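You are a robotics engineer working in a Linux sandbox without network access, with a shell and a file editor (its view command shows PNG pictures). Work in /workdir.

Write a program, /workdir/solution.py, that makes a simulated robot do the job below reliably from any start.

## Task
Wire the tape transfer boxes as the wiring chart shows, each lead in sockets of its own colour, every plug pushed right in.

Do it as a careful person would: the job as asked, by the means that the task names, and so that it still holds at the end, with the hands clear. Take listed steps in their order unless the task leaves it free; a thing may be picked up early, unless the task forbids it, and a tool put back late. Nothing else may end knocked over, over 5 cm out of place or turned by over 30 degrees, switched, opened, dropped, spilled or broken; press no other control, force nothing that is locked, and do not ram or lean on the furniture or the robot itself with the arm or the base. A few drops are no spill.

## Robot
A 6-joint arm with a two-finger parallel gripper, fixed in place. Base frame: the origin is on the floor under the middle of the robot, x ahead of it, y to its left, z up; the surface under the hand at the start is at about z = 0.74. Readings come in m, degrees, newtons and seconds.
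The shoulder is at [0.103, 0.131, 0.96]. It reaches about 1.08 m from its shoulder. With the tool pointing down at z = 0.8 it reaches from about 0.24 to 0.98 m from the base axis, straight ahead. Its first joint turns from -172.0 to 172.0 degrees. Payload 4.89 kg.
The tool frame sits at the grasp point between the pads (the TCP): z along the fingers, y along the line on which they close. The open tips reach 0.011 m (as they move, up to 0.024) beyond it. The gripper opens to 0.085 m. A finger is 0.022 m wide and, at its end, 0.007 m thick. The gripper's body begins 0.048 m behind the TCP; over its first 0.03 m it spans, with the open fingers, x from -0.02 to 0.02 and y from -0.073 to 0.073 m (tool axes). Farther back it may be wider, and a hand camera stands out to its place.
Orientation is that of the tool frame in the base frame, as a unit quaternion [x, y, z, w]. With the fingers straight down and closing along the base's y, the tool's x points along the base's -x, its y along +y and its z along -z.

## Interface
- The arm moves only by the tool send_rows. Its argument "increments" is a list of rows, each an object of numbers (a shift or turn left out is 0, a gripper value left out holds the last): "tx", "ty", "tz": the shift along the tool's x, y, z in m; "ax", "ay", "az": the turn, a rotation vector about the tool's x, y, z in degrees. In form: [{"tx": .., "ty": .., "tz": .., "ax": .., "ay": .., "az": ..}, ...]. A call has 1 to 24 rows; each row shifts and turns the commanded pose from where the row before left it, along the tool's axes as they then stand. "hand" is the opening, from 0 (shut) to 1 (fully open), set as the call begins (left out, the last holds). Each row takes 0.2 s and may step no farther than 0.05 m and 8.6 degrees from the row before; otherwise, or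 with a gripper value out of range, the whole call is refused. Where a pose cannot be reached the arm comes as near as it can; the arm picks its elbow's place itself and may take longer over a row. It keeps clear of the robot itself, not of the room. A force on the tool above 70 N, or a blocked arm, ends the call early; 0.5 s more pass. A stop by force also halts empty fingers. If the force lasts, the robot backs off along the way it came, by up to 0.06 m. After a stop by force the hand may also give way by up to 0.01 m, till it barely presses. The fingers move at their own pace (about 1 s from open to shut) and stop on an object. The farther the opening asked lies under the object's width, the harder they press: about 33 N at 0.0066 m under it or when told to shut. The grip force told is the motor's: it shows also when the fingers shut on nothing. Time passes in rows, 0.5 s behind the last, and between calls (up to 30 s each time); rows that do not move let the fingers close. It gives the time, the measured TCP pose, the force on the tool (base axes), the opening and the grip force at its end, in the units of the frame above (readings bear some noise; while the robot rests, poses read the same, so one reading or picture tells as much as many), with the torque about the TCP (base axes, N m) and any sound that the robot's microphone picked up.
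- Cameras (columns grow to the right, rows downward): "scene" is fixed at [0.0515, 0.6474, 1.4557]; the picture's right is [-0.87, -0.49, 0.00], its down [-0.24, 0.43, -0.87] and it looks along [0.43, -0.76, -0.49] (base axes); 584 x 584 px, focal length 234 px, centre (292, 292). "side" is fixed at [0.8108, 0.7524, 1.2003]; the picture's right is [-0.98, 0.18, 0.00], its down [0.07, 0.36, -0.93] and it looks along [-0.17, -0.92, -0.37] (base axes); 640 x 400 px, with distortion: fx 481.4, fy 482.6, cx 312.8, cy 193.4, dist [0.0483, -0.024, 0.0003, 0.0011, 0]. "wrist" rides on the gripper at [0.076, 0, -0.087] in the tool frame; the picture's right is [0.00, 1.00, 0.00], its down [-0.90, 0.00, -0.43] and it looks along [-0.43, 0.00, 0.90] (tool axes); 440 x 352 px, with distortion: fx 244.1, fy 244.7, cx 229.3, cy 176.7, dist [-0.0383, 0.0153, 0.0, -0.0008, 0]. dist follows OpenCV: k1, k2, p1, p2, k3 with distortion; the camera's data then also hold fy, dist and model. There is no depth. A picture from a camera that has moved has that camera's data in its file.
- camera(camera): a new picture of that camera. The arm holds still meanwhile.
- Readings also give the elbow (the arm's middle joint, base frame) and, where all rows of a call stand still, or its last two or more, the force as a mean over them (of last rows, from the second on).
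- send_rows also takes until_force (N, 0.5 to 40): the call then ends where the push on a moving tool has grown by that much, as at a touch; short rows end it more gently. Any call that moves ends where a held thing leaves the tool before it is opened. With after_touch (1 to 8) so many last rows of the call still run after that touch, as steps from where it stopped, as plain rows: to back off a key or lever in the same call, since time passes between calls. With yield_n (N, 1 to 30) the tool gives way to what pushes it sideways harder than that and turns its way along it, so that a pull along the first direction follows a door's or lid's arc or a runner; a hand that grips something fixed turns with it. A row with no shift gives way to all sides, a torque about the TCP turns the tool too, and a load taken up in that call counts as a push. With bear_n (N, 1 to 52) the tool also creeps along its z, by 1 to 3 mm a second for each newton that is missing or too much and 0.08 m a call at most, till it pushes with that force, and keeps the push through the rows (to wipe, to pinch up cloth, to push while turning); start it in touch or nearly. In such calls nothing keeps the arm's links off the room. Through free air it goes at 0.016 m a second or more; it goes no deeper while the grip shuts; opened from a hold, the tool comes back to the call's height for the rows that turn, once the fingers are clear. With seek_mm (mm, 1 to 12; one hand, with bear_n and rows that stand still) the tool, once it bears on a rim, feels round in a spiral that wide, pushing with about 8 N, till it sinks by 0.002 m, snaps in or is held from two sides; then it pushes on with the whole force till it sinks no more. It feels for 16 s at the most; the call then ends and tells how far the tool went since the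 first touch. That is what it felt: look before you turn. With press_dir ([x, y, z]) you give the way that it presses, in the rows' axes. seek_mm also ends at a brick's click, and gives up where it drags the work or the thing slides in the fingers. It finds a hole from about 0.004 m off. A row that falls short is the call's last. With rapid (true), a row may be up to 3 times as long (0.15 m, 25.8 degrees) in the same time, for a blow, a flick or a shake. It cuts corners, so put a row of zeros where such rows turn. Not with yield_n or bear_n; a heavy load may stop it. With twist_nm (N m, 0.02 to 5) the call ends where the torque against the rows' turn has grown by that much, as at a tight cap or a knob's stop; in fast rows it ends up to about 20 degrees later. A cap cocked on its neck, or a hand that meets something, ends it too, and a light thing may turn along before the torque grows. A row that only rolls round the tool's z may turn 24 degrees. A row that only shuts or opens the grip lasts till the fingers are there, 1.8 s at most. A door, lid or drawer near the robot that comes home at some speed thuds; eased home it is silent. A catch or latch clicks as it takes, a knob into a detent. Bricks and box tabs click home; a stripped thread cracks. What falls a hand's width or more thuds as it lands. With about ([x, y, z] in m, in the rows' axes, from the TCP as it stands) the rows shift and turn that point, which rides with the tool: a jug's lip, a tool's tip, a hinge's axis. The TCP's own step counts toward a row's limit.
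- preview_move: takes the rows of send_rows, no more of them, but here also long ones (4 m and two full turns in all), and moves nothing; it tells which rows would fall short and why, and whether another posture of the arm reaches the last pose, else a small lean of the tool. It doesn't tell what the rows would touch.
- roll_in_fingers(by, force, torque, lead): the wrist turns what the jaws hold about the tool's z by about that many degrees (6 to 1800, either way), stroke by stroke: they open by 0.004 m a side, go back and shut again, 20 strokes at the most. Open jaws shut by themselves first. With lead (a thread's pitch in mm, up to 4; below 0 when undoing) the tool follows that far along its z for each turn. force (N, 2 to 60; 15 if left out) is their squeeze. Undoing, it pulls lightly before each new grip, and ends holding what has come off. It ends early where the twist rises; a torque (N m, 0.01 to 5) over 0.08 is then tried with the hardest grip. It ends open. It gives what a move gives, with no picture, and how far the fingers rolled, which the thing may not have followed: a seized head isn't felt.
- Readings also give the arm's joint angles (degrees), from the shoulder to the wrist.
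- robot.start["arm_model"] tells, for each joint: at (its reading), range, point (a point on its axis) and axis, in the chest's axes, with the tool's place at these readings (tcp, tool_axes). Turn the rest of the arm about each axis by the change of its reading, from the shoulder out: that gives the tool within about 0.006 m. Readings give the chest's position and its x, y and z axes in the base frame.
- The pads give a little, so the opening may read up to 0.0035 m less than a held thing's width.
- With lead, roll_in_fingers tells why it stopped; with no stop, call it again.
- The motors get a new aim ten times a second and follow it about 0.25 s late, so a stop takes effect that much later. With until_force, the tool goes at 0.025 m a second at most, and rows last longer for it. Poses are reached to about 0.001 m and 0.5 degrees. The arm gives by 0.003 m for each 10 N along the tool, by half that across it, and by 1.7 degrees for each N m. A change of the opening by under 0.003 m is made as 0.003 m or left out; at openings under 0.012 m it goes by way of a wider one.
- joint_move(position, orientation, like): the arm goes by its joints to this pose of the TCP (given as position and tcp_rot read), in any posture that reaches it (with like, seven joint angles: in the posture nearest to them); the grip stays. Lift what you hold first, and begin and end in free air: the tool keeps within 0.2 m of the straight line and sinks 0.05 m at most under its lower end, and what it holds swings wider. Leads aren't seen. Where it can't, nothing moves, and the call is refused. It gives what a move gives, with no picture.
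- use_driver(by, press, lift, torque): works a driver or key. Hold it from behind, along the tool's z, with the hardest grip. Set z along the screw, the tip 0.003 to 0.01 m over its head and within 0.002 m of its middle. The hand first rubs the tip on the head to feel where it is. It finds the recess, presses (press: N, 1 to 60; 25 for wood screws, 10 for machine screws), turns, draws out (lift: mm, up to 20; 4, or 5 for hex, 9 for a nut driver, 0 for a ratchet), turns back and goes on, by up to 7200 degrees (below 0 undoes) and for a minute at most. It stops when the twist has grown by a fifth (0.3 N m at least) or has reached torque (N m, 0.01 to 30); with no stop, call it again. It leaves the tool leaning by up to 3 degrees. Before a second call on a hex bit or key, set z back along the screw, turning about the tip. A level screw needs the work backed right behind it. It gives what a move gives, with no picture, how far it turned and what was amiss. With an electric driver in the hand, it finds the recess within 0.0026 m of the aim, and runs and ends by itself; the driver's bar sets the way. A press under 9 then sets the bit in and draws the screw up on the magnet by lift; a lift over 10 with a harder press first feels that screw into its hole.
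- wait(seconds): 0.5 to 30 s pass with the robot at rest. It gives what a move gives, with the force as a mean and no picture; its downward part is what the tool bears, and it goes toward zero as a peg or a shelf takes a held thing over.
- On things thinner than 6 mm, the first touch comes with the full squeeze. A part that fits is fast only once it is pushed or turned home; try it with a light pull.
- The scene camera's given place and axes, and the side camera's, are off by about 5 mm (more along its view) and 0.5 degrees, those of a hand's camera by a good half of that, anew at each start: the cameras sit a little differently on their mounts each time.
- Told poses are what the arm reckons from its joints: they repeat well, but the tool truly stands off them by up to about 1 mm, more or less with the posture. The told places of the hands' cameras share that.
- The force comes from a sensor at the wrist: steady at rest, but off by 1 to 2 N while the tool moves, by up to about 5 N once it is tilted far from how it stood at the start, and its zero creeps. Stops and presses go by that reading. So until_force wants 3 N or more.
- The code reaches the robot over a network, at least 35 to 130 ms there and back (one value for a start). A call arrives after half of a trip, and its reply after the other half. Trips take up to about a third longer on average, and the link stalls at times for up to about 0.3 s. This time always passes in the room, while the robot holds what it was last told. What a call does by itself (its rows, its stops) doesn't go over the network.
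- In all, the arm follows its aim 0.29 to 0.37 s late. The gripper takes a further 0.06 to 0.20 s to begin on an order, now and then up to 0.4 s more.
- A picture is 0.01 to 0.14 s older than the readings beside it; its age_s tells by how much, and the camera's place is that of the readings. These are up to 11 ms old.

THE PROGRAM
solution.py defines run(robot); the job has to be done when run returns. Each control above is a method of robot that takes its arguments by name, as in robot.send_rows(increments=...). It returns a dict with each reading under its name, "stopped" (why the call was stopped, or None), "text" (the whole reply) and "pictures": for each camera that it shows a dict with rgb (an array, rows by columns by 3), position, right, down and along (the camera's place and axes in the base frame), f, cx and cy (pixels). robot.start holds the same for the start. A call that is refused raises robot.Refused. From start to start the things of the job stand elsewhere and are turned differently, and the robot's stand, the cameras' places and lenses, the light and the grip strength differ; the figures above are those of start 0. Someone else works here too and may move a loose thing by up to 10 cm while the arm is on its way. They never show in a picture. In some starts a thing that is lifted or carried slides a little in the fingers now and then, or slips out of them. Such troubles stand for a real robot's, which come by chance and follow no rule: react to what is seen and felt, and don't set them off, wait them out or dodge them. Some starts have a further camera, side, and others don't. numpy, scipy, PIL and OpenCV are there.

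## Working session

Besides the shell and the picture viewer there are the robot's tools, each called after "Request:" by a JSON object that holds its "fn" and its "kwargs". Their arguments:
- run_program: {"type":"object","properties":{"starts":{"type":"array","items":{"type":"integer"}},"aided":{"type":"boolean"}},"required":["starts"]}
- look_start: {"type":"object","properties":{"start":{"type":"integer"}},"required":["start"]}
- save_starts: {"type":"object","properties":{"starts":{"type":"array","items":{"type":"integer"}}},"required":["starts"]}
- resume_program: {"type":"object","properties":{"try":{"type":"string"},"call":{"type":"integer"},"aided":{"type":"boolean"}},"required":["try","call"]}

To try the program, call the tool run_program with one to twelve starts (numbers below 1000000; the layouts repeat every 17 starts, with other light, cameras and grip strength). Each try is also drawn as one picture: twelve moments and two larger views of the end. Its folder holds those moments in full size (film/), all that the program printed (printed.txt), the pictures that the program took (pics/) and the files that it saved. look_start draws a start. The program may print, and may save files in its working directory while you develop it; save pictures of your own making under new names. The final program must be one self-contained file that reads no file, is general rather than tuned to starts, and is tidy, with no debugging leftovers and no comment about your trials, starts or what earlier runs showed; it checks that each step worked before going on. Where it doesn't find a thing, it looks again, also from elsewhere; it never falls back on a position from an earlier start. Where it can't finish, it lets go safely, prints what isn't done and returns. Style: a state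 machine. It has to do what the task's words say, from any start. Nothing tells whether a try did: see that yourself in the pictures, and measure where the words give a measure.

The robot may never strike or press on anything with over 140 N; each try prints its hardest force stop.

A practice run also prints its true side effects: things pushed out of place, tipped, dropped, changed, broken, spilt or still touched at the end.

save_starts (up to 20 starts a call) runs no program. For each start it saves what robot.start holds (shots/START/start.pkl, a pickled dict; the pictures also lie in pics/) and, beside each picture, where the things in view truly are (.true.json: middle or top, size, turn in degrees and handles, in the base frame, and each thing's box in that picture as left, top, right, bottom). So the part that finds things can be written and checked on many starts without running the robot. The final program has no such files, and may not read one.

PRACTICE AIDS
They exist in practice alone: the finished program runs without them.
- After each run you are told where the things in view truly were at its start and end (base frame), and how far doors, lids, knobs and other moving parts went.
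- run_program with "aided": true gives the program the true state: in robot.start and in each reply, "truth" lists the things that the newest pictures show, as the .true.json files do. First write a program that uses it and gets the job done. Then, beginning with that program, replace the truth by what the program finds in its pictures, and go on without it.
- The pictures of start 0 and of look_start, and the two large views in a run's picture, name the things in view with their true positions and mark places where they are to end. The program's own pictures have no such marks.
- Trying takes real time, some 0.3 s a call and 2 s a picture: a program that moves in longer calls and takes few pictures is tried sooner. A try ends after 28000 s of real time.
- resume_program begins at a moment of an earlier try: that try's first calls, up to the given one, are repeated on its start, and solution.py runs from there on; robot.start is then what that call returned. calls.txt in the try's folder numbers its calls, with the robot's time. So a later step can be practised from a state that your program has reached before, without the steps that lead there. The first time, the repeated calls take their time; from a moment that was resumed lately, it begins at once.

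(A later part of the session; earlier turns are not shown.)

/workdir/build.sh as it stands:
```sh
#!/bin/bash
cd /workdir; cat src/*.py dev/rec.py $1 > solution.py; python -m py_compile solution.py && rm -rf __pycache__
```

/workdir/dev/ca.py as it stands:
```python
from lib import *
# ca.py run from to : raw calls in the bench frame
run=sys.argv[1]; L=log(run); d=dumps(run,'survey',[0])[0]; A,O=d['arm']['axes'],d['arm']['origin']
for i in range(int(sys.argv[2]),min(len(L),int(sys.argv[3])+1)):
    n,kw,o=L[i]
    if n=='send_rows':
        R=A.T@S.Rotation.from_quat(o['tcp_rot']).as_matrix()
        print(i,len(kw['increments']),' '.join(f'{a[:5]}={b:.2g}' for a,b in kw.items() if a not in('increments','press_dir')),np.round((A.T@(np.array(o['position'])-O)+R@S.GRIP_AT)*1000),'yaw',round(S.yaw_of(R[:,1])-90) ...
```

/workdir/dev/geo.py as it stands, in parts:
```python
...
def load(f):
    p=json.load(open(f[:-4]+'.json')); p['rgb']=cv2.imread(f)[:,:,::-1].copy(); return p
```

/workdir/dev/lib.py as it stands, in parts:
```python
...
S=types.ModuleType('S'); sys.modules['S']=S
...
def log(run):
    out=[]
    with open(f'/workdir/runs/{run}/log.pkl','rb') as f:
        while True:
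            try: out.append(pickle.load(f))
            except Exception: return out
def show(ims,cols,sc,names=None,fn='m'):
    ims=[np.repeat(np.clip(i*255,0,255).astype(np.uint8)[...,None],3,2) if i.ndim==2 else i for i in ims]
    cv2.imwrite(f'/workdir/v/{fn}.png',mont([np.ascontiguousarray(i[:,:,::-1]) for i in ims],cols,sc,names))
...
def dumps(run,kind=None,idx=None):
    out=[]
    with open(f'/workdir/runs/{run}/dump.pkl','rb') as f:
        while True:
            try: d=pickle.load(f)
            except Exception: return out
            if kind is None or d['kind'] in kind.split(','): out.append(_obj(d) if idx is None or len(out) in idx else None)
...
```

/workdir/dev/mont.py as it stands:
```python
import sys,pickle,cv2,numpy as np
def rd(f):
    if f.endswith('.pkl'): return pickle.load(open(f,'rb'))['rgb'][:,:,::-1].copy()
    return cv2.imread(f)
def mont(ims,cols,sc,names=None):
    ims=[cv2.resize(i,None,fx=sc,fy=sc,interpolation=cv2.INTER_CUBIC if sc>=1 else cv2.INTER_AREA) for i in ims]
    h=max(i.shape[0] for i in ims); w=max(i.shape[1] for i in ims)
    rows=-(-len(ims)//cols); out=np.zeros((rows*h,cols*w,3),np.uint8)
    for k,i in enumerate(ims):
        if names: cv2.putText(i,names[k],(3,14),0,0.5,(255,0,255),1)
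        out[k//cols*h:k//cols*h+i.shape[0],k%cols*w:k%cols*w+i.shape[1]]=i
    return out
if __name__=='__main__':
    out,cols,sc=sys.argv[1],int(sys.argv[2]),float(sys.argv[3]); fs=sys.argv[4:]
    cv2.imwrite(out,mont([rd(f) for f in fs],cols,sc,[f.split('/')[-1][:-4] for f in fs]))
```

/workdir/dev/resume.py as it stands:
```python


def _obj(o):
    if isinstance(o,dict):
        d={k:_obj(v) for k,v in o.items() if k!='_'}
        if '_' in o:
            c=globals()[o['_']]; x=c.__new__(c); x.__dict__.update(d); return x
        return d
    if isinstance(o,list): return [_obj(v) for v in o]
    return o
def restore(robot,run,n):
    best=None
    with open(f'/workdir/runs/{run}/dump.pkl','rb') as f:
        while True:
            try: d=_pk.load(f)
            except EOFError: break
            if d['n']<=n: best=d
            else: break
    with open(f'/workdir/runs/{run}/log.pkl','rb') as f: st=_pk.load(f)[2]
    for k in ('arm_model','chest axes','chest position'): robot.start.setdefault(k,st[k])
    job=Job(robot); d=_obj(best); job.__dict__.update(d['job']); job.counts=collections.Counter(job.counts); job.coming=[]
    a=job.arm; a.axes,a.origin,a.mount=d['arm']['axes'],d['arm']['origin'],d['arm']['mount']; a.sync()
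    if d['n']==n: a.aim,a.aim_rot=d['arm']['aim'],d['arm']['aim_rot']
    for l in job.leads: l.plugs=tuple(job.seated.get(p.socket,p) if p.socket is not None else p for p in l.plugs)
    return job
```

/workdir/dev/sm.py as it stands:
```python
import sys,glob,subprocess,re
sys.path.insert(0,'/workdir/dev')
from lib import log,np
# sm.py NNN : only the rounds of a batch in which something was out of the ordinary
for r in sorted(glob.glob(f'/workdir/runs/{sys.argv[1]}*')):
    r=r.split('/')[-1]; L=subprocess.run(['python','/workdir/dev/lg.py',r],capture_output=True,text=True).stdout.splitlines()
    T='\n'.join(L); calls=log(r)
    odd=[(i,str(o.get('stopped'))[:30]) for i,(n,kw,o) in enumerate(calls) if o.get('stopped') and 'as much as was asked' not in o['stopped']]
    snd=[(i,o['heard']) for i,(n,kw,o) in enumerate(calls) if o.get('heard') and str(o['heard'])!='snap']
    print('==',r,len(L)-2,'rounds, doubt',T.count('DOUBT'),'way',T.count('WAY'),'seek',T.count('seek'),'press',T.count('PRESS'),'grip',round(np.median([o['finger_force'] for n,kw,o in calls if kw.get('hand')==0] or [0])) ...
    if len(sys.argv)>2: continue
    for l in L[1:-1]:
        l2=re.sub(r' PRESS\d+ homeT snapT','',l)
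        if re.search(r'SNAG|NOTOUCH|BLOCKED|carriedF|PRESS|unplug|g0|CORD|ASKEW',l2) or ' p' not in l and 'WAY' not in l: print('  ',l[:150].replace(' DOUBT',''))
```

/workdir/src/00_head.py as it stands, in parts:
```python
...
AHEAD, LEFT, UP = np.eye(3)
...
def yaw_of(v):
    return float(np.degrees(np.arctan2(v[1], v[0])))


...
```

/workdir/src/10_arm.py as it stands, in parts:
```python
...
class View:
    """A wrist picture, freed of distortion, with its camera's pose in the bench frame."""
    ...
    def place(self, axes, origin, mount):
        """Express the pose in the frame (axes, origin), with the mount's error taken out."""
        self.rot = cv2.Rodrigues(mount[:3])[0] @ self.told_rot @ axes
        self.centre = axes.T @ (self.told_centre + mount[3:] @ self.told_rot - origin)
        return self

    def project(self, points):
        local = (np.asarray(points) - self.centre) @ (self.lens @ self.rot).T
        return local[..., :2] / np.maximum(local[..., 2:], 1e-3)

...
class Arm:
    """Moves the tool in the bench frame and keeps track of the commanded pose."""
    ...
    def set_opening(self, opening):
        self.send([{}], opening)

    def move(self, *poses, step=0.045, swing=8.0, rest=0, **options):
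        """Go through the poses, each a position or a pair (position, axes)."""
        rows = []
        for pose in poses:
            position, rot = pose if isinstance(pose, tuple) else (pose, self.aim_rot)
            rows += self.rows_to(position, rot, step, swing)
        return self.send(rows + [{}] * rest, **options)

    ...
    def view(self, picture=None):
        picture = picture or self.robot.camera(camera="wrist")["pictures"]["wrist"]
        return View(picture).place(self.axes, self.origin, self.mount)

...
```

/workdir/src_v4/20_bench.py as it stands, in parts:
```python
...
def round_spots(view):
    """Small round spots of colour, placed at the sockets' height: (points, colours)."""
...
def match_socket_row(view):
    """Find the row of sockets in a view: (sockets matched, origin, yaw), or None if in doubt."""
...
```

```bash
cd /workdir && cat runs/018_start56/log.txt | cut -c1-250; ls runs/018_start56/pics | head -50; python dev/sm.py 018 x
```

```text
locate 0 0
finish 35.8 20
done (1 2 3 4 5 6 7 8 9 10 11 12 13 14 15 16)
real 44.55
000_scene.json
000_scene.png
000_side.json
000_side.png
000_wrist.json
000_wrist.png
002_wrist.json
002_wrist.png
005_wrist.json
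005_wrist.png
007_wrist.json
007_wrist.png
010_wrist.json
010_wrist.png
013_wrist.json
013_wrist.png
015_wrist.json
015_wrist.png
017_wrist.json
017_wrist.png
019_wrist.json
019_wrist.png
022_wrist.json
022_wrist.png
025_wrist.json
025_wrist.png
== 018_start51 27 rounds, doubt 24 way 6 seek 1 press 2 grip 31 [(1122, 'stopped in row 10: it sank and')] []  () real 2618
== 018_start52 23 rounds, doubt 1 way 5 seek 1 press 0 grip 41 [(97, 'stopped in row 10: it sank and')] []  () real 1732
== 018_start53 23 rounds, doubt 2 way 3 seek 1 press 0 grip 36 [(339, 'stopped in row 10: it sank and')] []  () real 1910
== 018_start54 26 rounds, doubt 14 way 2 seek 0 press 0 grip 31 [(201, 'stopped in row 10: the force o')] [(203, 'thud')]  () real 2584
== 018_start55 28 rounds, doubt 1 way 5 seek 0 press 0 grip 42 [] []  () real 1878
== 018_start56 -1 rounds, doubt 0 way 0 seek 0 press 0 grip 0 [] [] [] 0
== 018_start58 26 rounds, doubt 8 way 3 seek 1 press 2 grip 43 [(623, 'stopped in row 6: the force on')] [(625, 'thud')]  (14 16) real 2054
== 018_start59 23 rounds, doubt 1 way 4 seek 0 press 0 grip 41 [] []  () real 1733
== 018_start63 25 rounds, doubt 18 way 1 seek 0 press 0 grip 37 [(239, 'stopped in row 4: the held thi'), (755, 'stopped in row 3: the held thi')] []  () real 2320
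```

```bash
cd /workdir/dev && cat > loc.py <<'E'
from lib import *
import json
from PIL import Image
def pic(f):
    d=json.load(open(f[:-4]+'.json')); d['rgb']=np.array(Image.open(f).convert('RGB')); return d
def wv(f): return S.View(pic(f)).place(np.eye(3),np.array([0,0,0.74]),np.zeros(6))
if __name__=='__main__':
    ims=[]
    for f in sorted(glob.glob(f'/workdir/runs/{sys.argv[1]}/pics/*wrist.png'))[:9]:
        v=wv(f); p,c=S.round_spots(v); im=v.rgb.copy()
        for q,k in zip(v.project(np.c_[p,np.full(len(p),0.04)]),c): cv2.circle(im,tuple(int(x) for x in q),7,{'yellow':(255,255,0),'red':(255,0,0),'white':(0,255,255)}[k],1)
        ims.append(im); print(f[-13:],len(p),S.match_socket_row(v))
    show(ims,3,1)
E
python loc.py 018_start56; cat ../runs/018_start56/pics/000_wrist.json
```

```text
000_wrist.png 173 None
002_wrist.png 213 None
005_wrist.png 242 None
007_wrist.png 157 None
010_wrist.png 247 None
013_wrist.png 112 None
015_wrist.png 102 None
017_wrist.png 102 None
019_wrist.png 114 None
{"position": [0.2655, -0.4807, 1.1563], "right": [0.001, 1.0, -0.0], "down": [0.9026, -0.0009, 0.4306], "along": [0.4306, -0.0005, -0.9026], "f": 244.1, "cx": 229.3, "cy": 176.7, "fy": 244.7, "dist": [-0.0383, 0.0153, 0.0, -0.0008, 0], "model": "radial", "age_s": 0.038}
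```

View /workdir/v/m.png

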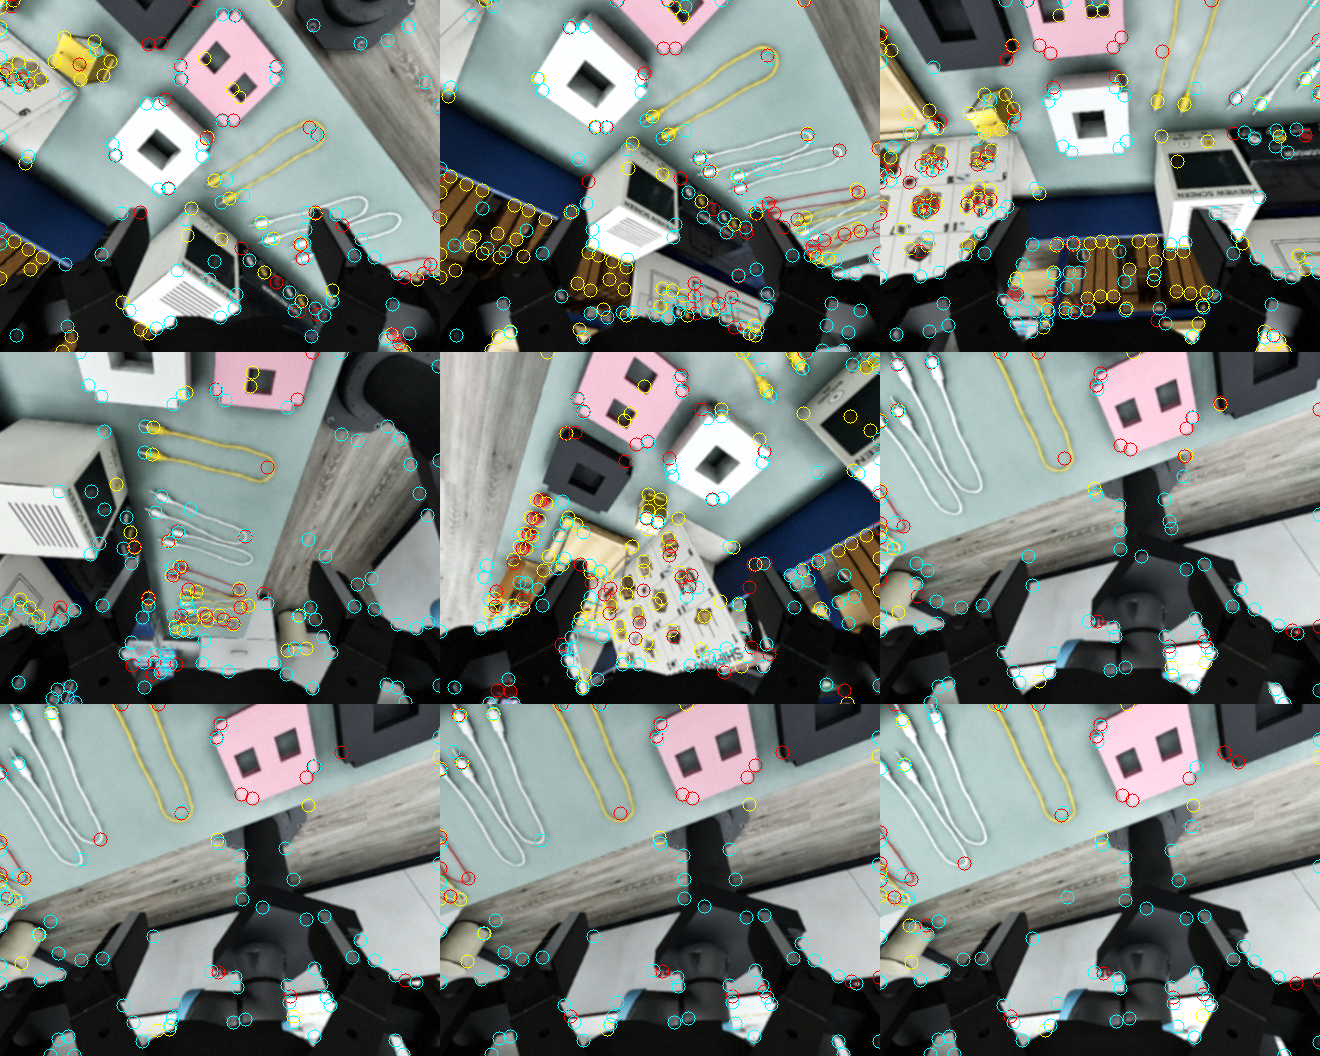

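```bash
cd /workdir/dev && ls ../shots | tr '\n' ' '; cat > st.py <<'E'
from lib import *
R=[]
for r in sorted(glob.glob('/workdir/runs/*/log.pkl')):
    with open(r,'rb') as f: s=pickle.load(f)[2]
    run=r.split('/')[-2]; k=int(run.split('start')[1])
    try: a=dumps(run,'survey',[0])[0]['arm']; o=(a['origin'][:2],round(S.yaw_of(a['axes'][:,0])))
    except Exception: o=None
    print(run,k%17,np.array(s['position']),np.round(s['tcp_rot'],2),np.round(s['joint angles']).astype(int).tolist(),o,list(s['pictures']))
E
python st.py | sed 's/array//'; cat ../runs/018_start56/calls.txt | cut -c1-150
```

```text
0 1 10 11 12 13 14 15 16 2 3 4 5 6 7 8 9 008_start0 0 [ 0.56  -0.025  1.106] [0. 1. 0. 0.] [-18, -1, 0, 96, 95, 90, -18] None ['scene', 'wrist', 'side']
008_start13 13 [ 0.481 -0.314  1.11 ] [0. 1. 0. 0.] [-52, 2, 0, 92, 95, 90, -52] None ['scene', 'wrist', 'side']
008_start5 5 [0.593 0.185 1.065] [ 0.  1.  0. -0.] [5, 9, 0, 92, 101, 90, 5] None ['scene', 'wrist', 'side']
009_start11 11 [ 0.531 -0.18   1.127] [0. 1. 0. 0.] [-36, -1, 0, 93, 92, 90, -36] None ['scene', 'wrist', 'side']
009_start15 15 [ 0.369 -0.509  1.096] [0. 1. 0. 0.] [-72, 12, 0, 83, 96, 90, -72] None ['scene', 'wrist', 'side']
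009_start16 16 [ 0.597 -0.198  1.079] [0. 1. 0. 0.] [-34, 9, 0, 89, 99, 90, -34] None ['scene', 'wrist', 'side']
009_start3 3 [0.464 0.242 1.117] [0. 1. 0. 0.] [14, -5, 0, 99, 94, 90, 14] None ['scene', 'wrist', 'side']
009_start7 7 [ 0.558 -0.072  1.063] [ 0.  1.  0. -0.] [-24, 0, 0, 102, 102, 90, -24] None ['scene', 'wrist', 'side']
009_start8 8 [ 0.369 -0.321  1.113] [0. 1. 0. 0.] [-64, -9, 0, 102, 94, 90, -64] None ['scene', 'wrist', 'side']
013_start17 0 [0.405 0.2   1.059] [0. 1. 0. 0.] [10, -15, 0, 115, 100, 90, 10] (([ 0.663, -0.277]), -45) ['scene', 'wrist', 'side']
013_start20 3 [0.539 0.17  1.093] [0. 1. 0. 0.] [4, 0, 0, 97, 97, 90, 4] (([ 0.698, -0.242]), -45) ['scene', 'wrist', 'side']
014_start18 1 [ 0.448 -0.273  1.091] [0. 1. 0. 0.] [-52, -5, 0, 102, 97, 90, -52] (([ 0.734, -0.276]), -45) ['scene', 'wrist', 'side']
014_start22 5 [ 0.432 -0.05   1.04 ] [ 0.  1.  0. -0.] [-29, -18, 0, 120, 102, 90, -29] (([ 0.768, -0.312]), -45) ['scene', 'wrist', 'side']
014_start25 8 [ 0.545 -0.217  1.077] [0. 1. 0. 0.] [-39, 4, 0, 96, 100, 90, -39] (([ 0.734, -0.277]), -45) ['scene', 'wrist', 'side']
014_start29 12 [0.532 0.178 1.096] [0. 1. 0. 0.] [5, 0, 0, 97, 97, 90, 5] (([ 0.815, -0.026]), 0) ['scene', 'wrist', 'side']
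014_start34 0 [0.464 0.206 1.111] [0. 1. 0. 0.] [10, -8, 0, 102, 94, 90, 10] (([ 0.663, -0.276]), -45) ['scene', 'wrist', 'side']
014_start37 3 [ 0.593 -0.212  1.083] [ 0.  1. -0.  0.] [-35, 9, 0, 89, 98, 90, -35] (([ 0.698, -0.243]), -45) ['scene', 'wrist', 'side']
016_start37 3 [ 0.72  -0.178  0.85 ] [ 0.38  0.92 -0.05  0.12] [-24, 32, 0, 99, 145, 95, 20] (([ 0.698, -0.243]), -45) []
017_start40 6 [ 0.318 -0.411  1.065] [ 0.  1.  0. -0.] [-74, -2, 0, 104, 101, 90, -74] (([ 0.698, -0.242]), -45) ['scene', 'wrist', 'side']
017_start43 9 [0.593 0.246 1.125] [ 0.  1.  0. -0.] [12, 11, 0, 81, 92, 90, 12] (([ 0.734, -0.206]), -45) ['scene', 'wrist', 'side']
017_start44 10 [ 0.277 -0.527  1.041] [0. 1. 0. 0.] [-81, 10, 0, 94, 104, 90, -81] (([ 0.628, -0.383]), -45) ['scene', 'wrist', 'side']
017_start45 11 [0.55  0.106 1.024] [0. 1. 0. 0.] [-3, 1, 0, 106, 108, 90, -3] (([ 0.769, -0.383]), -45) ['scene', 'wrist', 'side']
017_start47 13 [ 0.438 -0.275  1.121] [0. 1. 0. 0.] [-53, -6, 0, 99, 93, 90, -52] (([ 0.697, -0.455]), -45) ['scene', 'wrist', 'side']
017_start48 14 [ 0.511 -0.177  1.02 ] [ 0.  1. -0.  0.] [-37, -1, 0, 109, 108, 90, -37] (([ 0.699, -0.454]), -45) ['scene', 'wrist', 'side']
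017_start49 15 [ 0.309 -0.511  1.126] [0. 1. 0. 0.] [-78, 8, 0, 84, 92, 90, -78] (([ 0.663, -0.347]), -45) ['scene', 'wrist', 'side']
017_start50 16 [ 0.482 -0.112  1.062] [0. 1. 0. 0.] [-33, -9, 0, 110, 101, 90, -33] (([ 0.664, -0.347]), -45) ['scene', 'wrist', 'side']
018_start51 0 [ 0.607 -0.185  1.025] [-0.  1.  0.  0.] [-32, 12, 0, 95, 106, 90, -32] (([ 0.662, -0.276]), -45) ['scene', 'wrist', 'side']
018_start52 1 [ 0.415 -0.416  1.094] [0. 1. 0. 0.] [-64, 6, 0, 91, 97, 90, -64] (([ 0.734, -0.276]), -45) ['scene', 'wrist', 'side']
018_start53 2 [0.563 0.022 1.061] [0. 1. 0. 0.] [-13, 0, 0, 102, 102, 90, -13] (([ 0.627, -0.384]), -45) ['scene', 'wrist', 'side']
018_start54 3 [ 0.546 -0.236  1.045] [ 0.  1. -0.  0.] [-40, 6, 0, 98, 104, 90, -40] (([ 0.698, -0.243]), -45) ['scene', 'wrist', 'side']
018_start55 4 [ 0.606 -0.018  1.121] [0. 1. 0. 0.] [-16, 5, 0, 88, 93, 90, -16] (([ 0.592, -0.348]), -45) ['scene', 'wrist', 'side']
018_start56 5 [ 0.342 -0.481  1.072] [ 0.  1. -0.  0.] [-74, 7, 0, 92, 100, 90, -74] None ['scene', 'wrist', 'side']
018_start58 7 [0.553 0.087 1.1  ] [ 0.  1. -0.  0.] [-5, -1, 0, 97, 96, 90, -5] (([ 0.699, -0.171]), -45) ['scene', 'wrist', 'side']
018_start59 8 [ 0.412 -0.302  1.098] [0. 1. 0. 0.] [-57, -6, 0, 102, 96, 90, -57] (([ 0.735, -0.276]), -45) ['scene', 'wrist', 'side']
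018_start63 12 [ 0.592 -0.045  1.113] [0. 1. 0. 0.] [-19, 4, 0, 91, 94, 90, -19] (([ 0.814, -0.026]), 0) ['scene', 'wrist', 'side']
1 2.4 s send_rows
2 2.5 s camera
3 5.5 s send_rows
4 5.7 s camera
5 10.2 s send_rows
6 10.3 s camera
7 15.4 s send_rows
8 15.5 s camera
9 21.3 s send_rows
10 21.4 s camera
11 22.5 s send_rows
12 22.7 s camera
13 23.8 s send_rows
14 23.9 s camera
15 25.0 s send_rows
16 25.1 s camera
17 30.0 s send_rows
18 30.1 s camera
19 35.8 s send_rows
20 35.9 s camera
21 37.4 s send_rows
```

```bash
cd /workdir && python dev/lg.py 018_start58 | cut -c1-170; cd dev; python ca.py 018_start58 616 630; python ca.py 018_start54 194 206; awk '/^take .* 19[0-9]$/,/^survey/' ../runs/018_start54/log.txt | cut -c1-200; awk '/^take .* 6[12][0-9]$/,/^survey/' ../runs/018_start58/log.txt | cut -c1-200
```

```text
['cal [ 698.54 -170.55  740.73] [ 0.47 -2.68  2.5  -1.75  1.87 -3.94] [1 2 2 3 1 2 3 2 2 2 2 2 3 2 2 1]'] 1
0:n14 DOUBT 0.67 r 351 2 0 q s0.96 sq c0.0 a0 y14 t-0.6 g12.5 e5.47 F21 p15.5
1:n46 0.87 r 301 6 0 q s0.97 sq c0.0 a0 y-3 t-0.6 g12.5 e4.98 F22 p14.7
2:n73 0.75 y 413 3 0 q s0.96 sq c0.0 a0 y21 t-0.6 g12.5 e5.51 F21 p15.5
3:n100 -0.08 y 460 0 0 q s0.95 sq c0.1 a0 y56 t-0.7 g12.5 carriedT roll10 e4.8 F21 p14.7
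4:n126 0.84 w 245 1 0 q s0.84 sq c0.0 a0 y11 t-0.5 g12.5 e5.71 F19 p16.0
5:n153 0.76 w 164 5 0 c CORD c1.1 a-34 y-46 t-0.2 g2.9 SPOT -54 200 y-45
6:n174 -0.01 w 213 5 0 q s0.93 sq c0.0 a0 y-17 t-0.6 g12.5 e5.61 F20 p15.8
7:n200 1.35 y 133 4 0 q s0.98 sq c0.0 a0 y-4 t-0.4 g12.5 e4.7 F23 p15.1
8:n227 1.36 y 86 9 1 q s0.98 sq WAY c0.0 a0 y-0 t-0.3 g12.5 SPOT -135 5 y5
9:n251 1.06 y 86 9 1 q s0.98 sq WAY c0.2 a0 y-22 t-0.7 g12.5 SPOT -60 50 y-11
10:n275 0.28 y 86 9 0 q s0.98 sq c0.2 a-5 y-51 t-0.0 g12.5 e5.04 F27 p13.2
11:n302 1.9 r -12 11 1 q s0.83 sq WAY c0.0 a0 y32 t-0.2 g12.5 SPOT -60 -127 y20
12:n326 0.89 r -12 11 0 q s0.98 sq c0.0 a0 y-17 t-0.3 g12.5 e5.44 F26 p14.8
13:n353 0.25 r 47 8 0 q s0.98 sq c0.0 a0 y23 t-0.5 g12.5 e4.28 F26 p14.7
14:n379 2.08 w -43 7 0 q s0.82 sq c0.0 a0 y35 t-0.5 g12.5 e5.09 F22 p15.3
15:n406 0.84 w -126 10 0 q s0.88 sq c0.1 a0 y14 t-0.4 g12.5 e5.54 F20 p16.2
16:n432 2.58 y -253 14 0 q s0.97 sq c0.1 a0 y-65 t-0.2 g12.5 carriedF roll0 SPOT -150 -253 y-45
17:n462 2.11 y -229 12 0 q s0.97 sq c0.1 a0 y-79 t-0.2 g12.5 e5.27 F29 p12.7
18:n489 0.9 y -242 14 0 q s0.98 sq c0.1 a0 y-76 t-0.2 g12.5 e4.2 seek7.28 F0 p10.0 F5 PRESS14 homeF snapF F0 PRESS14 homeT snapT
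19:n535 DOUBT 3.08 w -103 15 0 c CORD c1.4 a-70 y-17 t-0.1 g2.4 SPOT -218 -119 y-1 hop SNAG
20:n599 3.29 w -93 15 0 c CORD c1.4 a-64 y14 t-0.1 g2.4 SPOT -178 -208 y39 hop SNAG
21:n622 DOUBT 4.98 w -121 15 0 a s0.41
22:n654 DOUBT
23:n686 DOUBT 7.73 w 419 15 0 a s0.25
24:n722 DOUBT
25:n754 DOUBT
26:n786 DOUBT finish 1390 818 done (14 16) real 2054
616 24 until=6 [-190. -194.   14.] yaw 14 [2.8 0.8 0.2] [-0.2 -0.1 -0. ] 2.4 None 
617 24 until=6 [-197. -207.   15.] yaw 14 [5.9 0.3 1. ] [-0.2 -0.1  0. ] 2.4 stopped in row 10: 
618 4  [-193. -196.   14.] yaw 14 [-0.3  0.1 -0.3] [-0.  -0.2 -0. ] 2.4 None 
619 5 until=3 [-192. -195.    5.] yaw 14 [0.9 0.2 1. ] [-0.1 -0.1 -0. ] 2.4 stopped in row 5:  
620 1  [-193. -195.    6.] yaw 14 [1.2 0.4 0.7] [-0.1 -0.1 -0. ] 2.4 None 
621 1 hand=0.12 [-193. -195.    7.] yaw 14 [0.2 0.8 0.6] [-0.1 -0.  -0. ] 10.3 None 
622 4  [-199. -196.   89.] yaw 14 [16.2 -2.8 -5.3] [-0.1 -0.4  0.2] 10.8 None 
623 7 hand=0.28 [-118. -239.  196.] yaw 4 [ 10.9   4.7 -14.5] [ 0.1 -0.5 -0. ] 23.3 stopped in row 6:  
625 5 hand=0.28 [ -92. -100.  296.] yaw 0 [-1.   0.6 -0.1] [-0.1 -0.1  0. ] 23.5 None thud
627 5 hand=0.28 [-91.  70. 292.] yaw 0 [ 0.2 -0.1 -0.1] [ 0.  0. -0.] 23.5 None 
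629 5 hand=0.28 [-92. 240. 294.] yaw 0 [-1.4  0.  -0.4] [ 0.  -0.2 -0. ] 23.5 None 
194 24 until=6 [-76. 196.  14.] yaw 64 [ 0.8 -2.  -0.5] [ 0.2 -0.   0. ] 2.4 None 
195 24 until=6 [-78. 225.  15.] yaw 64 [ 0.8 -3.  -0.9] [0.2 0.  0. ] 2.4 stopped in row 18: 
196 5  [-78. 213.  15.] yaw 64 [-0.1 -0.3 -1.1] [0.1 0.1 0. ] 2.4 None 
197 5 until=3 [-77. 213.   5.] yaw 64 [ 0.2 -1.3 -0.3] [ 0.2 -0.1  0. ] 2.4 stopped in row 5:  
198 1  [-77. 214.   6.] yaw 64 [ 0.2 -0.9 -1.1] [ 0.2 -0.   0. ] 2.4 None 
199 1 hand=0.12 [-77. 213.   6.] yaw 64 [ 1.  -1.8 -0.4] [ 0.1 -0.   0. ] 10.0 None 
200 4  [-88. 214.  89.] yaw 64 [ 0.  -0.8 -1.4] [ 0.2 -0.   0. ] 10.3 None 
201 10 hand=0.28 [-84. 312. 237.] yaw 3 [  2.9 -21.8 -15.9] [-0.5  0.1 -0.2] 22.3 stopped in row 10: 
203 4 hand=0.28 [-92. 245. 296.] yaw 1 [ 0.  -0.6 -0.3] [ 0.1 -0.  -0. ] 23.6 None thud
205 5 hand=0.28 [-92.  69. 293.] yaw 0 [-0.   0.1 -0.5] [-0.  0.  0.] 23.6 None 
```

```bash
cd /workdir && cat dev/res.sh; python dev/lg.py 018_start54 | cut -c1-170; cat > solution.py <<'E'
def run(robot):
    for c in ("wrist","side","scene"):
        try: robot.camera(camera=c)
        except Exception as e: print(e)
E
```

```text
#!/bin/bash
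# res.sh run call [statement] : build a solution that resumes at the survey of that call
cd /workdir; cat dev/resume.py > /tmp/r.py; cat >> /tmp/r.py <<F
def _run(robot):
    job=restore(robot,'$1',$2); job.locate=job.survey
    $3
    job.run()
F
./build.sh /tmp/r.py
['cal [ 697.91 -242.97  741.56] [-3.31  0.33 -3.48 -0.27 -1.31 -3.01] [1 2 2 3 1 2 3 2 2 1 2 2 3 2 2 1]'] 1
0:n14 DOUBT 1.18 w 211 5 0 q s0.89 sq c0.0 a0 y8 t-0.8 g12 e3.99 F24 p14.3
1:n46 1.2 w 270 1 0 q s0.94 sq c0.0 a0 y-5 t-1.1 g12 e5.72 F17 p15.9
2:n73 1.54 y 147 9 0 q s0.98 sq c0.1 a0 y-87 t-0.9 g12.4 e5.66 F25 p13.6
3:n100 1.64 y 435 3 0 q s0.97 sq c0.0 a0 y32 t-0.9 g12.4 e5.57 F21 p14.9
4:n127 0.13 y 475 0 0 q s0.95 sq c0.1 a0 y61 t-1.0 g12.4 carriedT roll5 e3.82 F24 p13.5
5:n153 1.59 r 372 6 0 a s0.94 ASKEW c0.6 a12 y20 t-1.2 g12.4 SPOT -120 397 y32 hop
6:n178 1.66 y 125 4 0 c CORD c1.3 a-40 y64 t-0.7 g2.4 SPOT -96 233 y-116 hop SNAG
7:n200 DOUBT 1.93 w -69 7 1 q s0.95 ASKEW WAY c0.6 a12 y-16 t-0.9 g12.4 SPOT -60 157 y27
8:n250 DOUBT 0.93 w -69 7 0 q s0.93 sq c0.0 a0 y16 t-1.0 g12.4 e6.12 F18 p15.8
9:n303 DOUBT 0.56 w -110 10 0 q s0.94 sq c0.0 a0 y-36 t-0.9 g12.4 e5.91 F17 p16.7
10:n355 DOUBT 1.71 y -277 12 0 q s0.97 sq c0.0 a0 y-14 t-0.9 g12 e5.53 F25 p14.8
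11:n408 DOUBT 1.05 y -334 14 1 q s0.92 sq WAY c0.1 a0 y23 t-1.1 g12.4 SPOT -120 -98 y45 hop
12:n459 DOUBT 0.54 y -327 14 0 q s0.97 sq c0.1 a0 y-52 t-0.9 g12.4 e5.54 F26 p14.8
13:n511 DOUBT 0.9 w -197 15 0 q s0.95 sq c0.0 a0 y-9 t-0.9 g12.4 e5.43 F21 p16.1
14:n564 DOUBT 0.24 w -109 13 0 q s0.88 sq c0.1 a0 y71 t-1.1 g12 e5.88 F22 p14.8
15:n617 DOUBT 1.76 r 51 11 0 a s0.98 ASKEW c0.8 a-11 y7 t-1.8 g12.4 SPOT -105 51 y7
16:n667 DOUBT 1.91 r 48 11 0 q s0.99 sq c0.0 a0 y-19 t-1.0 g12.4 e5.37 F21 p15.4
17:n720 DOUBT 0.53 r 144 8 0 a s0.96 ASKEW c0.5 a6 y19 t-1.1 g12.4 SPOT -60 161 y45
18:n770 DOUBT 0.4 r 158 8 0 q s0.97 sq c0.0 a0 y39 t-0.9 g12.4 e5.13 F24 p14.7
19:n822 DOUBT 2.39 y 243 4 0 c CORD c1.3 a-82 y-83 t-1.0 g2.4 SPOT -149 148 y79
20:n870 0.33 y 192 4 0 a s0.97 ASKEW c0.4 a0 y-9 t-1.1 g12.4 SPOT -195 192 y80
21:n895 0.06 y 226 4 0 q s0.97 sq c0.1 a0 y111 t-1.1 g12.4 e4.46 F30 p12.4
22:n922 3.04 r 387 6 0 c CORD c1.7 a-124 y16 t-0.7 g2.9 SPOT -219 323 y46
23:n945 1.26 r 265 6 0 q s0.98 sq c0.0 a0 y13 t-1.1 g12.4 e4.7 F22 p14.6
24:n972 0.72 r 379 2 0 c CORD c1.2 a-58 y65 t-0.7 g3.2 SPOT -219 307 y63
25:n994 0.1 r 300 2 0 q s0.98 sq c0.1 a0 y83 t-1.1 g12.4 e5.26 F24 p12.9
26:n1021 finish 1758 1031 done () real 2584
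```

Request:
{"fn": "resume_program", "kwargs": {"try": "018_start54", "call": 200}}

```text
start 54: the program ran to its end; ended at 395 s after 3 calls; force stops 0; side effects: rig yellow lead3 is still touched; picture: runs/019_start54/film.png
truly, at the start (base frame, m): yellow lead middle [0.786, 0.23, 0.744]; yellow plug middle [0.911, 0.208, 0.746], turned -113.0 degrees; yellow plug middle [0.9, 0.177, 0.746], turned -102.0 degrees; white lead middle [0.685, 0.071, 0.744]; white plug middle [0.801, 0.02, 0.746], turned -124.0 degrees; white plug middle [0.775, -0.019, 0.746], turned -126.0 degrees; red lead middle [0.834, 0.144, 0.743]; red plug middle [0.946, 0.071, 0.746], turned -128.0 degrees; red plug middle [0.907, 0.048, 0.746], turned -130.0 degrees; yellow lead middle [0.639, 0.079, 0.745]; yellow plug middle [0.683, -0.034, 0.746], turned -167.0 degrees; yellow plug middle [0.642, -0.054, 0.746], turned -169.0 degrees; white lead middle [0.492, -0.213, 0.742]; white plug middle [0.613, -0.253, 0.746], turned -119.0 degrees; white plug middle [0.59, -0.295, 0.746], turned -119.0 degrees; red lead middle [0.619, -0.067, 0.742]
truly, at the end (base frame, m): yellow lead middle [0.879, 0.119, 0.766]; yellow plug middle [0.902, -0.023, 0.78], turned -135.0 degrees; white lead middle [0.834, 0.042, 0.787]; white plug middle [0.827, -0.097, 0.78], turned -136.0 degrees; red lead middle [0.808, 0.18, 0.746]; red plug middle [0.9, 0.116, 0.746], turned 67.0 degrees; red plug middle [0.877, 0.07, 0.746], turned 24.0 degrees; yellow lead middle [0.733, -0.067, 0.806]; yellow plug middle [0.774, -0.036, 0.796], turned 116.0 degrees; yellow plug middle [0.691, -0.234, 0.78], turned -136.0 degrees; white lead middle [0.492, -0.213, 0.742];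 white plug middle [0.613, -0.253, 0.746], turned -119.0 degrees; white plug middle [0.59, -0.295, 0.746], turned -119.0 degrees; red lead middle [0.618, -0.068, 0.742]; red plug middle [0.728, -0.141, 0.746], turned -151.0 degrees; red plug middle [0.685, -0.157, 0.746], turned -156.0 degrees
```

Request:
{"fn": "resume_program", "kwargs": {"try": "018_start58", "call": 622}}

```text
start 58: the program ran to its end; ended at 1155 s after 3 calls; force stops 0; side effects: rig yellow lead6 is still touched; rig white lead7 is still touched; picture: runs/020_start58/film.png
truly, at the start (base frame, m): yellow lead middle [0.802, 0.281, 0.742]; yellow plug middle [0.926, 0.252, 0.746], turned -114.0 degrees; yellow plug middle [0.907, 0.208, 0.746], turned -114.0 degrees; white lead middle [0.714, 0.093, 0.742]; white plug middle [0.832, 0.045, 0.746], turned -123.0 degrees; white plug middle [0.805, 0.005, 0.746], turned -123.0 degrees; red lead middle [0.787, 0.162, 0.742]; red plug middle [0.907, 0.118, 0.746], turned -121.0 degrees; red plug middle [0.883, 0.077, 0.746], turned -121.0 degrees; yellow lead middle [0.616, 0.098, 0.742]; yellow plug middle [0.712, 0.004, 0.746], turned -139.0 degrees; yellow plug middle [0.665, -0.011, 0.746], turned -143.0 degrees; white lead middle [0.466, -0.128, 0.744]; white plug middle [0.598, -0.128, 0.746], turned -98.0 degrees; white plug middle [0.58, -0.173, 0.746], turned -101.0 degrees; red lead middle [0.576, -0.017, 0.742]
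truly, at the end (base frame, m): yellow lead middle [0.884, 0.195, 0.759]; yellow plug middle [1.024, 0.169, 0.78], turned -135.0 degrees; yellow plug middle [0.902, 0.048, 0.78], turned -135.0 degrees; white lead middle [0.828, 0.127, 0.761]; white plug middle [0.993, 0.138, 0.78], turned -134.0 degrees; white plug middle [0.827, -0.027, 0.78], turned -135.0 degrees; red lead middle [0.808, 0.109, 0.759]; red plug middle [0.962, 0.107, 0.78], turned -135.0 degrees; red plug middle [0.796, -0.058, 0.78], turned -136.0 degrees; yellow lead middle [0.706, 0.002, 0.762]; yellow plug middle [0.871, 0.017, 0.78], turned -135.0 degrees; yellow plug middle [0.691, -0.163, 0.78], turned -135.0 degrees; white lead middle [0.608, -0.123, 0.778]; white plug middle [0.765, -0.089, 0.78], turned -134.0 degrees; white plug middle [0.659, -0.195, 0.78], turned -134.0 degrees; red lead middle [0.596, -0.089, 0.764]
```

```bash
cd /workdir/dev && ls ../runs/019_start54/pics | tail -6; ls ../runs/020_start58/pics | tail -6; python - <<'E'
from lib import *
from PIL import Image
ims=[]
for r in ('019_start54','020_start58'):
    w=sorted(glob.glob(f'/workdir/runs/{r}/pics/*wrist.png'))[-1]; s=sorted(glob.glob(f'/workdir/runs/{r}/pics/*side.png'))[-1]
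    ims+= [cv2.resize(np.array(Image.open(w).convert('RGB')),(640,512),interpolation=cv2.INTER_CUBIC),np.pad(np.array(Image.open(s).convert('RGB')),((0,112),(0,0),(0,0)))]
show(ims,2,1)
E
```

```text
235_wrist.json
235_wrist.png
236_side.json
236_side.png
237_scene.json
237_scene.png
675_wrist.json
675_wrist.png
676_side.json
676_side.png
677_scene.json
677_scene.png
```

View /workdir/v/m.png

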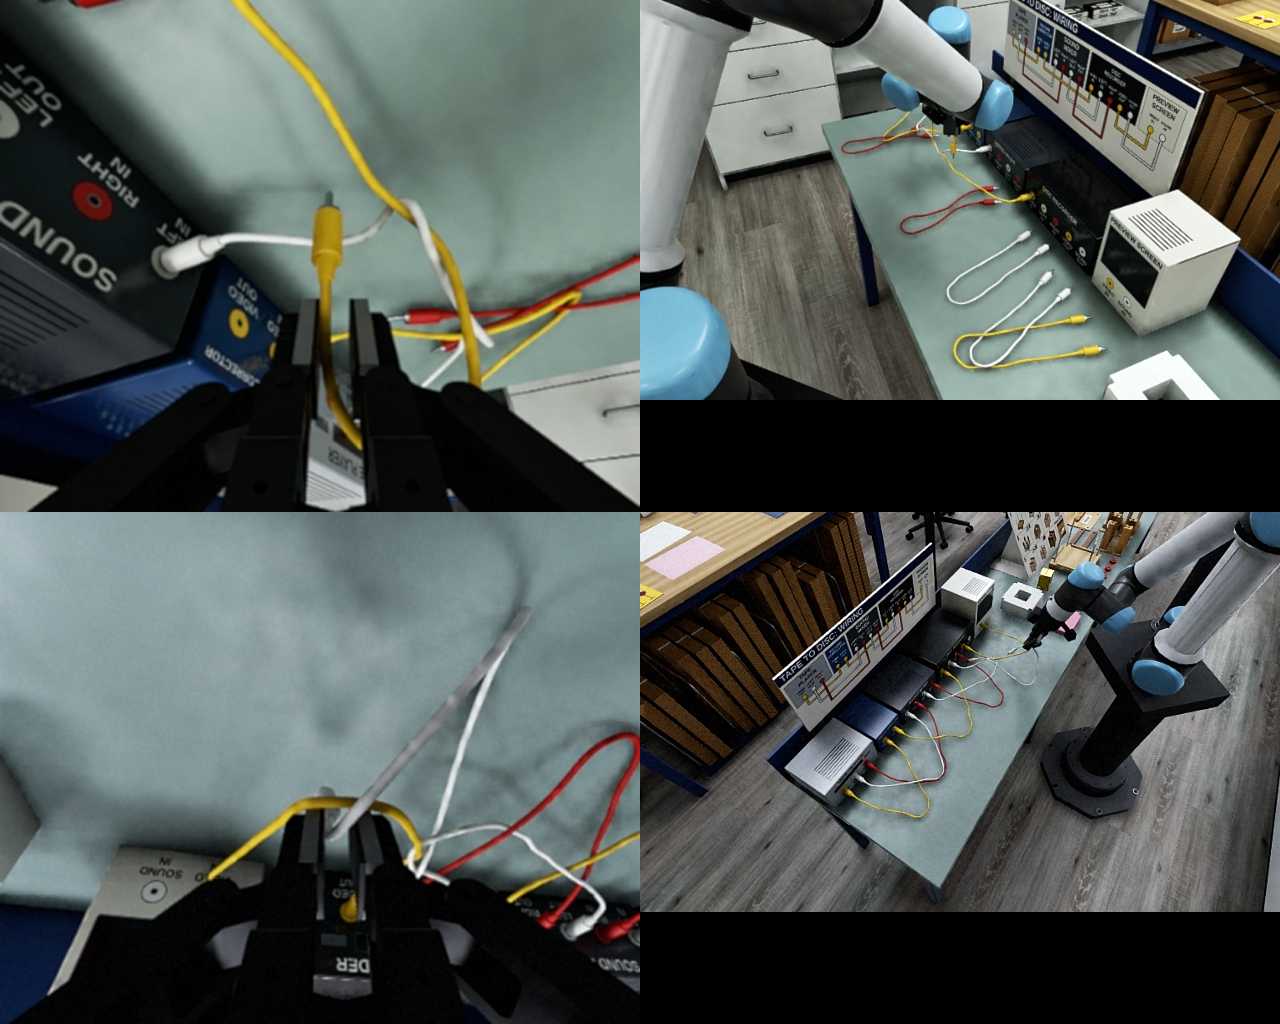

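```bash
cd /workdir && cat dev/resume.py; cat > /tmp/x.py <<'E'
def _run(robot):
    arm=Arm(robot)
    def rep(t): 
        arm.view(); print(t, np.round(arm.position*1000), np.round(arm.force,1), round(arm.opening*1000,1), arm.reply['stopped'], arm.reply.get('heard'))
    arm.set_opening(0); rep('shut')
    arm.set_opening(0.03); rep('30')
    arm.set_opening(0.06); rep('60')
    arm.set_opening(0.085); rep('85')
    arm.move(arm.aim+0.05*UP,step=0.005,until_force=5,rest=1); rep('up')
    arm.move(arm.aim+0.05*UP,step=0.005,until_force=5,rest=1); rep('up')
E
./build.sh /tmp/x.py; cat > dev/lp.py <<'E'
from lib import *
from PIL import Image
# lp.py n run... : the last n wrist pictures of each run
n=int(sys.argv[1]); ims=[]
for r in sys.argv[2:]:
    ims+=[np.array(Image.open(f).convert('RGB')) for f in sorted(glob.glob(f'/workdir/runs/{r}*/pics/*wrist.png'),key=lambda f:int(f.split('/')[-1].split('_')[0]))[-n:]]
show(ims,min(n,6) if n!=6 else 3,0.8 if n<7 else 0.5)
E
```

```text
def _obj(o):
    if isinstance(o,dict):
        d={k:_obj(v) for k,v in o.items() if k!='_'}
        if '_' in o:
            c=globals()[o['_']]; x=c.__new__(c); x.__dict__.update(d); return x
        return d
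    if isinstance(o,list): return [_obj(v) for v in o]
    return o
def restore(robot,run,n):
    best=None
    with open(f'/workdir/runs/{run}/dump.pkl','rb') as f:
        while True:
            try: d=_pk.load(f)
            except EOFError: break
            if d['n']<=n: best=d
            else: break
    with open(f'/workdir/runs/{run}/log.pkl','rb') as f: st=_pk.load(f)[2]
    for k in ('arm_model','chest axes','chest position'): robot.start.setdefault(k,st[k])
    job=Job(robot); d=_obj(best); job.__dict__.update(d['job']); job.counts=collections.Counter(job.counts); job.coming=[]
    a=job.arm; a.axes,a.origin,a.mount=d['arm']['axes'],d['arm']['origin'],d['arm']['mount']; a.sync()
    if d['n']==n: a.aim,a.aim_rot=d['arm']['aim'],d['arm']['aim_rot']
    for l in job.leads: l.plugs=tuple(job.seated.get(p.socket,p) if p.socket is not None else p for p in l.plugs)
    return job
```

Request:
{"fn": "resume_program", "kwargs": {"try": "018_start54", "call": 200}}

```text
start 54: the program ran to its end; ended at 407 s after 12 calls; force stops 0; side effects: none; picture: runs/021_start54/film.png
truly, at the start (base frame, m): yellow lead middle [0.786, 0.23, 0.744]; yellow plug middle [0.911, 0.208, 0.746], turned -113.0 degrees; yellow plug middle [0.9, 0.177, 0.746], turned -102.0 degrees; white lead middle [0.685, 0.071, 0.744]; white plug middle [0.801, 0.02, 0.746], turned -124.0 degrees; white plug middle [0.775, -0.019, 0.746], turned -126.0 degrees; red lead middle [0.834, 0.144, 0.743]; red plug middle [0.946, 0.071, 0.746], turned -128.0 degrees; red plug middle [0.907, 0.048, 0.746], turned -130.0 degrees; yellow lead middle [0.639, 0.079, 0.745]; yellow plug middle [0.683, -0.034, 0.746], turned -167.0 degrees; yellow plug middle [0.642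, -0.054, 0.746], turned -169.0 degrees; white lead middle [0.492, -0.213, 0.742]; white plug middle [0.613, -0.253, 0.746], turned -119.0 degrees; white plug middle [0.59, -0.295, 0.746], turned -119.0 degrees; red lead middle [0.619, -0.067, 0.742]
truly, at the end (base frame, m): yellow lead middle [0.876, 0.118, 0.762]; yellow plug middle [1.024, 0.099, 0.78], turned -135.0 degrees; yellow plug middle [0.902, -0.023, 0.78], turned -135.0 degrees; white lead middle [0.831, 0.045, 0.761]; white plug middle [0.992, 0.068, 0.78], turned -135.0 degrees; white plug middle [0.827, -0.098, 0.78], turned -135.0 degrees; red lead middle [0.808, 0.181, 0.745]; red plug middle [0.9, 0.116, 0.746], turned 66.0 degrees; red plug middle [0.877, 0.071, 0.747], turned 24.0 degrees; yellow lead middle [0.743, -0.049, 0.762]; yellow plug middle [0.832, -0.022, 0.748], turned -174.0 degrees; yellow plug middle [0.691, -0.234, 0.78], turned -136.0 degrees; white lead middle [0.492, -0.213, 0.742]; white plug middle [0.613, -0.253, 0.746], turned -119.0 degrees; white plug middle [0.59, -0.295, 0.746], turned -119.0 degrees; red lead middle [0.618, -0.068, 0.742]
shut [781. -32. 111.] [-0.9 -0.4 -1. ] 2.9 None None
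30 [781. -32. 111.] [-0.7 -0.2 -1. ] 30.0 None None
60 [781. -32. 111.] [-0.7 -0.2 -1.3] 60.0 None None
85 [781. -32. 111.] [-0.9 -0.5 -1. ] 84.8 None None
up [780. -32. 161.] [-0.9 -0.3 -1.8] 84.8 None None
up [780. -32. 211.] [-0.1 -0.5 -1. ] 84.8 None thud
```

Request:
{"fn": "resume_program", "kwargs": {"try": "018_start58", "call": 622}}

```text
start 58: the program ran to its end; ended at 1176 s after 12 calls; force stops 0; side effects: none; picture: runs/022_start58/film.png
truly, at the start (base frame, m): yellow lead middle [0.802, 0.281, 0.742]; yellow plug middle [0.926, 0.252, 0.746], turned -114.0 degrees; yellow plug middle [0.907, 0.208, 0.746], turned -114.0 degrees; white lead middle [0.714, 0.093, 0.742]; white plug middle [0.832, 0.045, 0.746], turned -123.0 degrees; white plug middle [0.805, 0.005, 0.746], turned -123.0 degrees; red lead middle [0.787, 0.162, 0.742]; red plug middle [0.907, 0.118, 0.746], turned -121.0 degrees; red plug middle [0.883, 0.077, 0.746], turned -121.0 degrees; yellow lead middle [0.616, 0.098, 0.742]; yellow plug middle [0.712, 0.004, 0.746], turned -139.0 degrees; yellow plug middle [0.665, -0.011, 0.746], turned -143.0 degrees; white lead middle [0.466, -0.128, 0.744]; white plug middle [0.598, -0.128, 0.746], turned -98.0 degrees; white plug middle [0.58, -0.173, 0.746], turned -101.0 degrees; red lead middle [0.576, -0.017, 0.742]
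truly, at the end (base frame, m): yellow lead middle [0.884, 0.195, 0.759]; yellow plug middle [1.024, 0.169, 0.78], turned -135.0 degrees; yellow plug middle [0.902, 0.048, 0.78], turned -135.0 degrees; white lead middle [0.828, 0.127, 0.761]; white plug middle [0.993, 0.138, 0.78], turned -134.0 degrees; white plug middle [0.827, -0.027, 0.78], turned -135.0 degrees; red lead middle [0.808, 0.109, 0.759]; red plug middle [0.962, 0.107, 0.78], turned -135.0 degrees; red plug middle [0.796, -0.058, 0.78], turned -136.0 degrees; yellow lead middle [0.706, 0.002, 0.761]; yellow plug middle [0.871, 0.017, 0.78], turned -135.0 degrees; yellow plug middle [0.691, -0.163, 0.78], turned -135.0 degrees; white lead middle [0.611, -0.126, 0.768]; white plug middle [0.765, -0.089, 0.78], turned -134.0 degrees; white plug middle [0.659, -0.195, 0.78], turned -134.0 degrees; red lead middle [0.598, -0.088, 0.758]
shut [ 411. -163.  111.] [ 5.9 -8.1 -0.8] 3.6 None None
30 [ 413. -165.  111.] [ 2.9 -1.9  0.4] 30.5 None None
60 [ 413. -165.  112.] [ 0.2  0.1 -0.8] 60.5 None None
85 [ 413. -165.  111.] [ 0.2  0.3 -0.7] 85.2 None None
up [ 412. -162.  160.] [-0.4  0.4  0.6] 85.2 None None
up [ 412. -162.  211.] [-0.5  0.2 -0.2] 85.2 None None
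```

```bash
cd /workdir/dev && python lp.py 6 021 022
```

```text
(no output)
```

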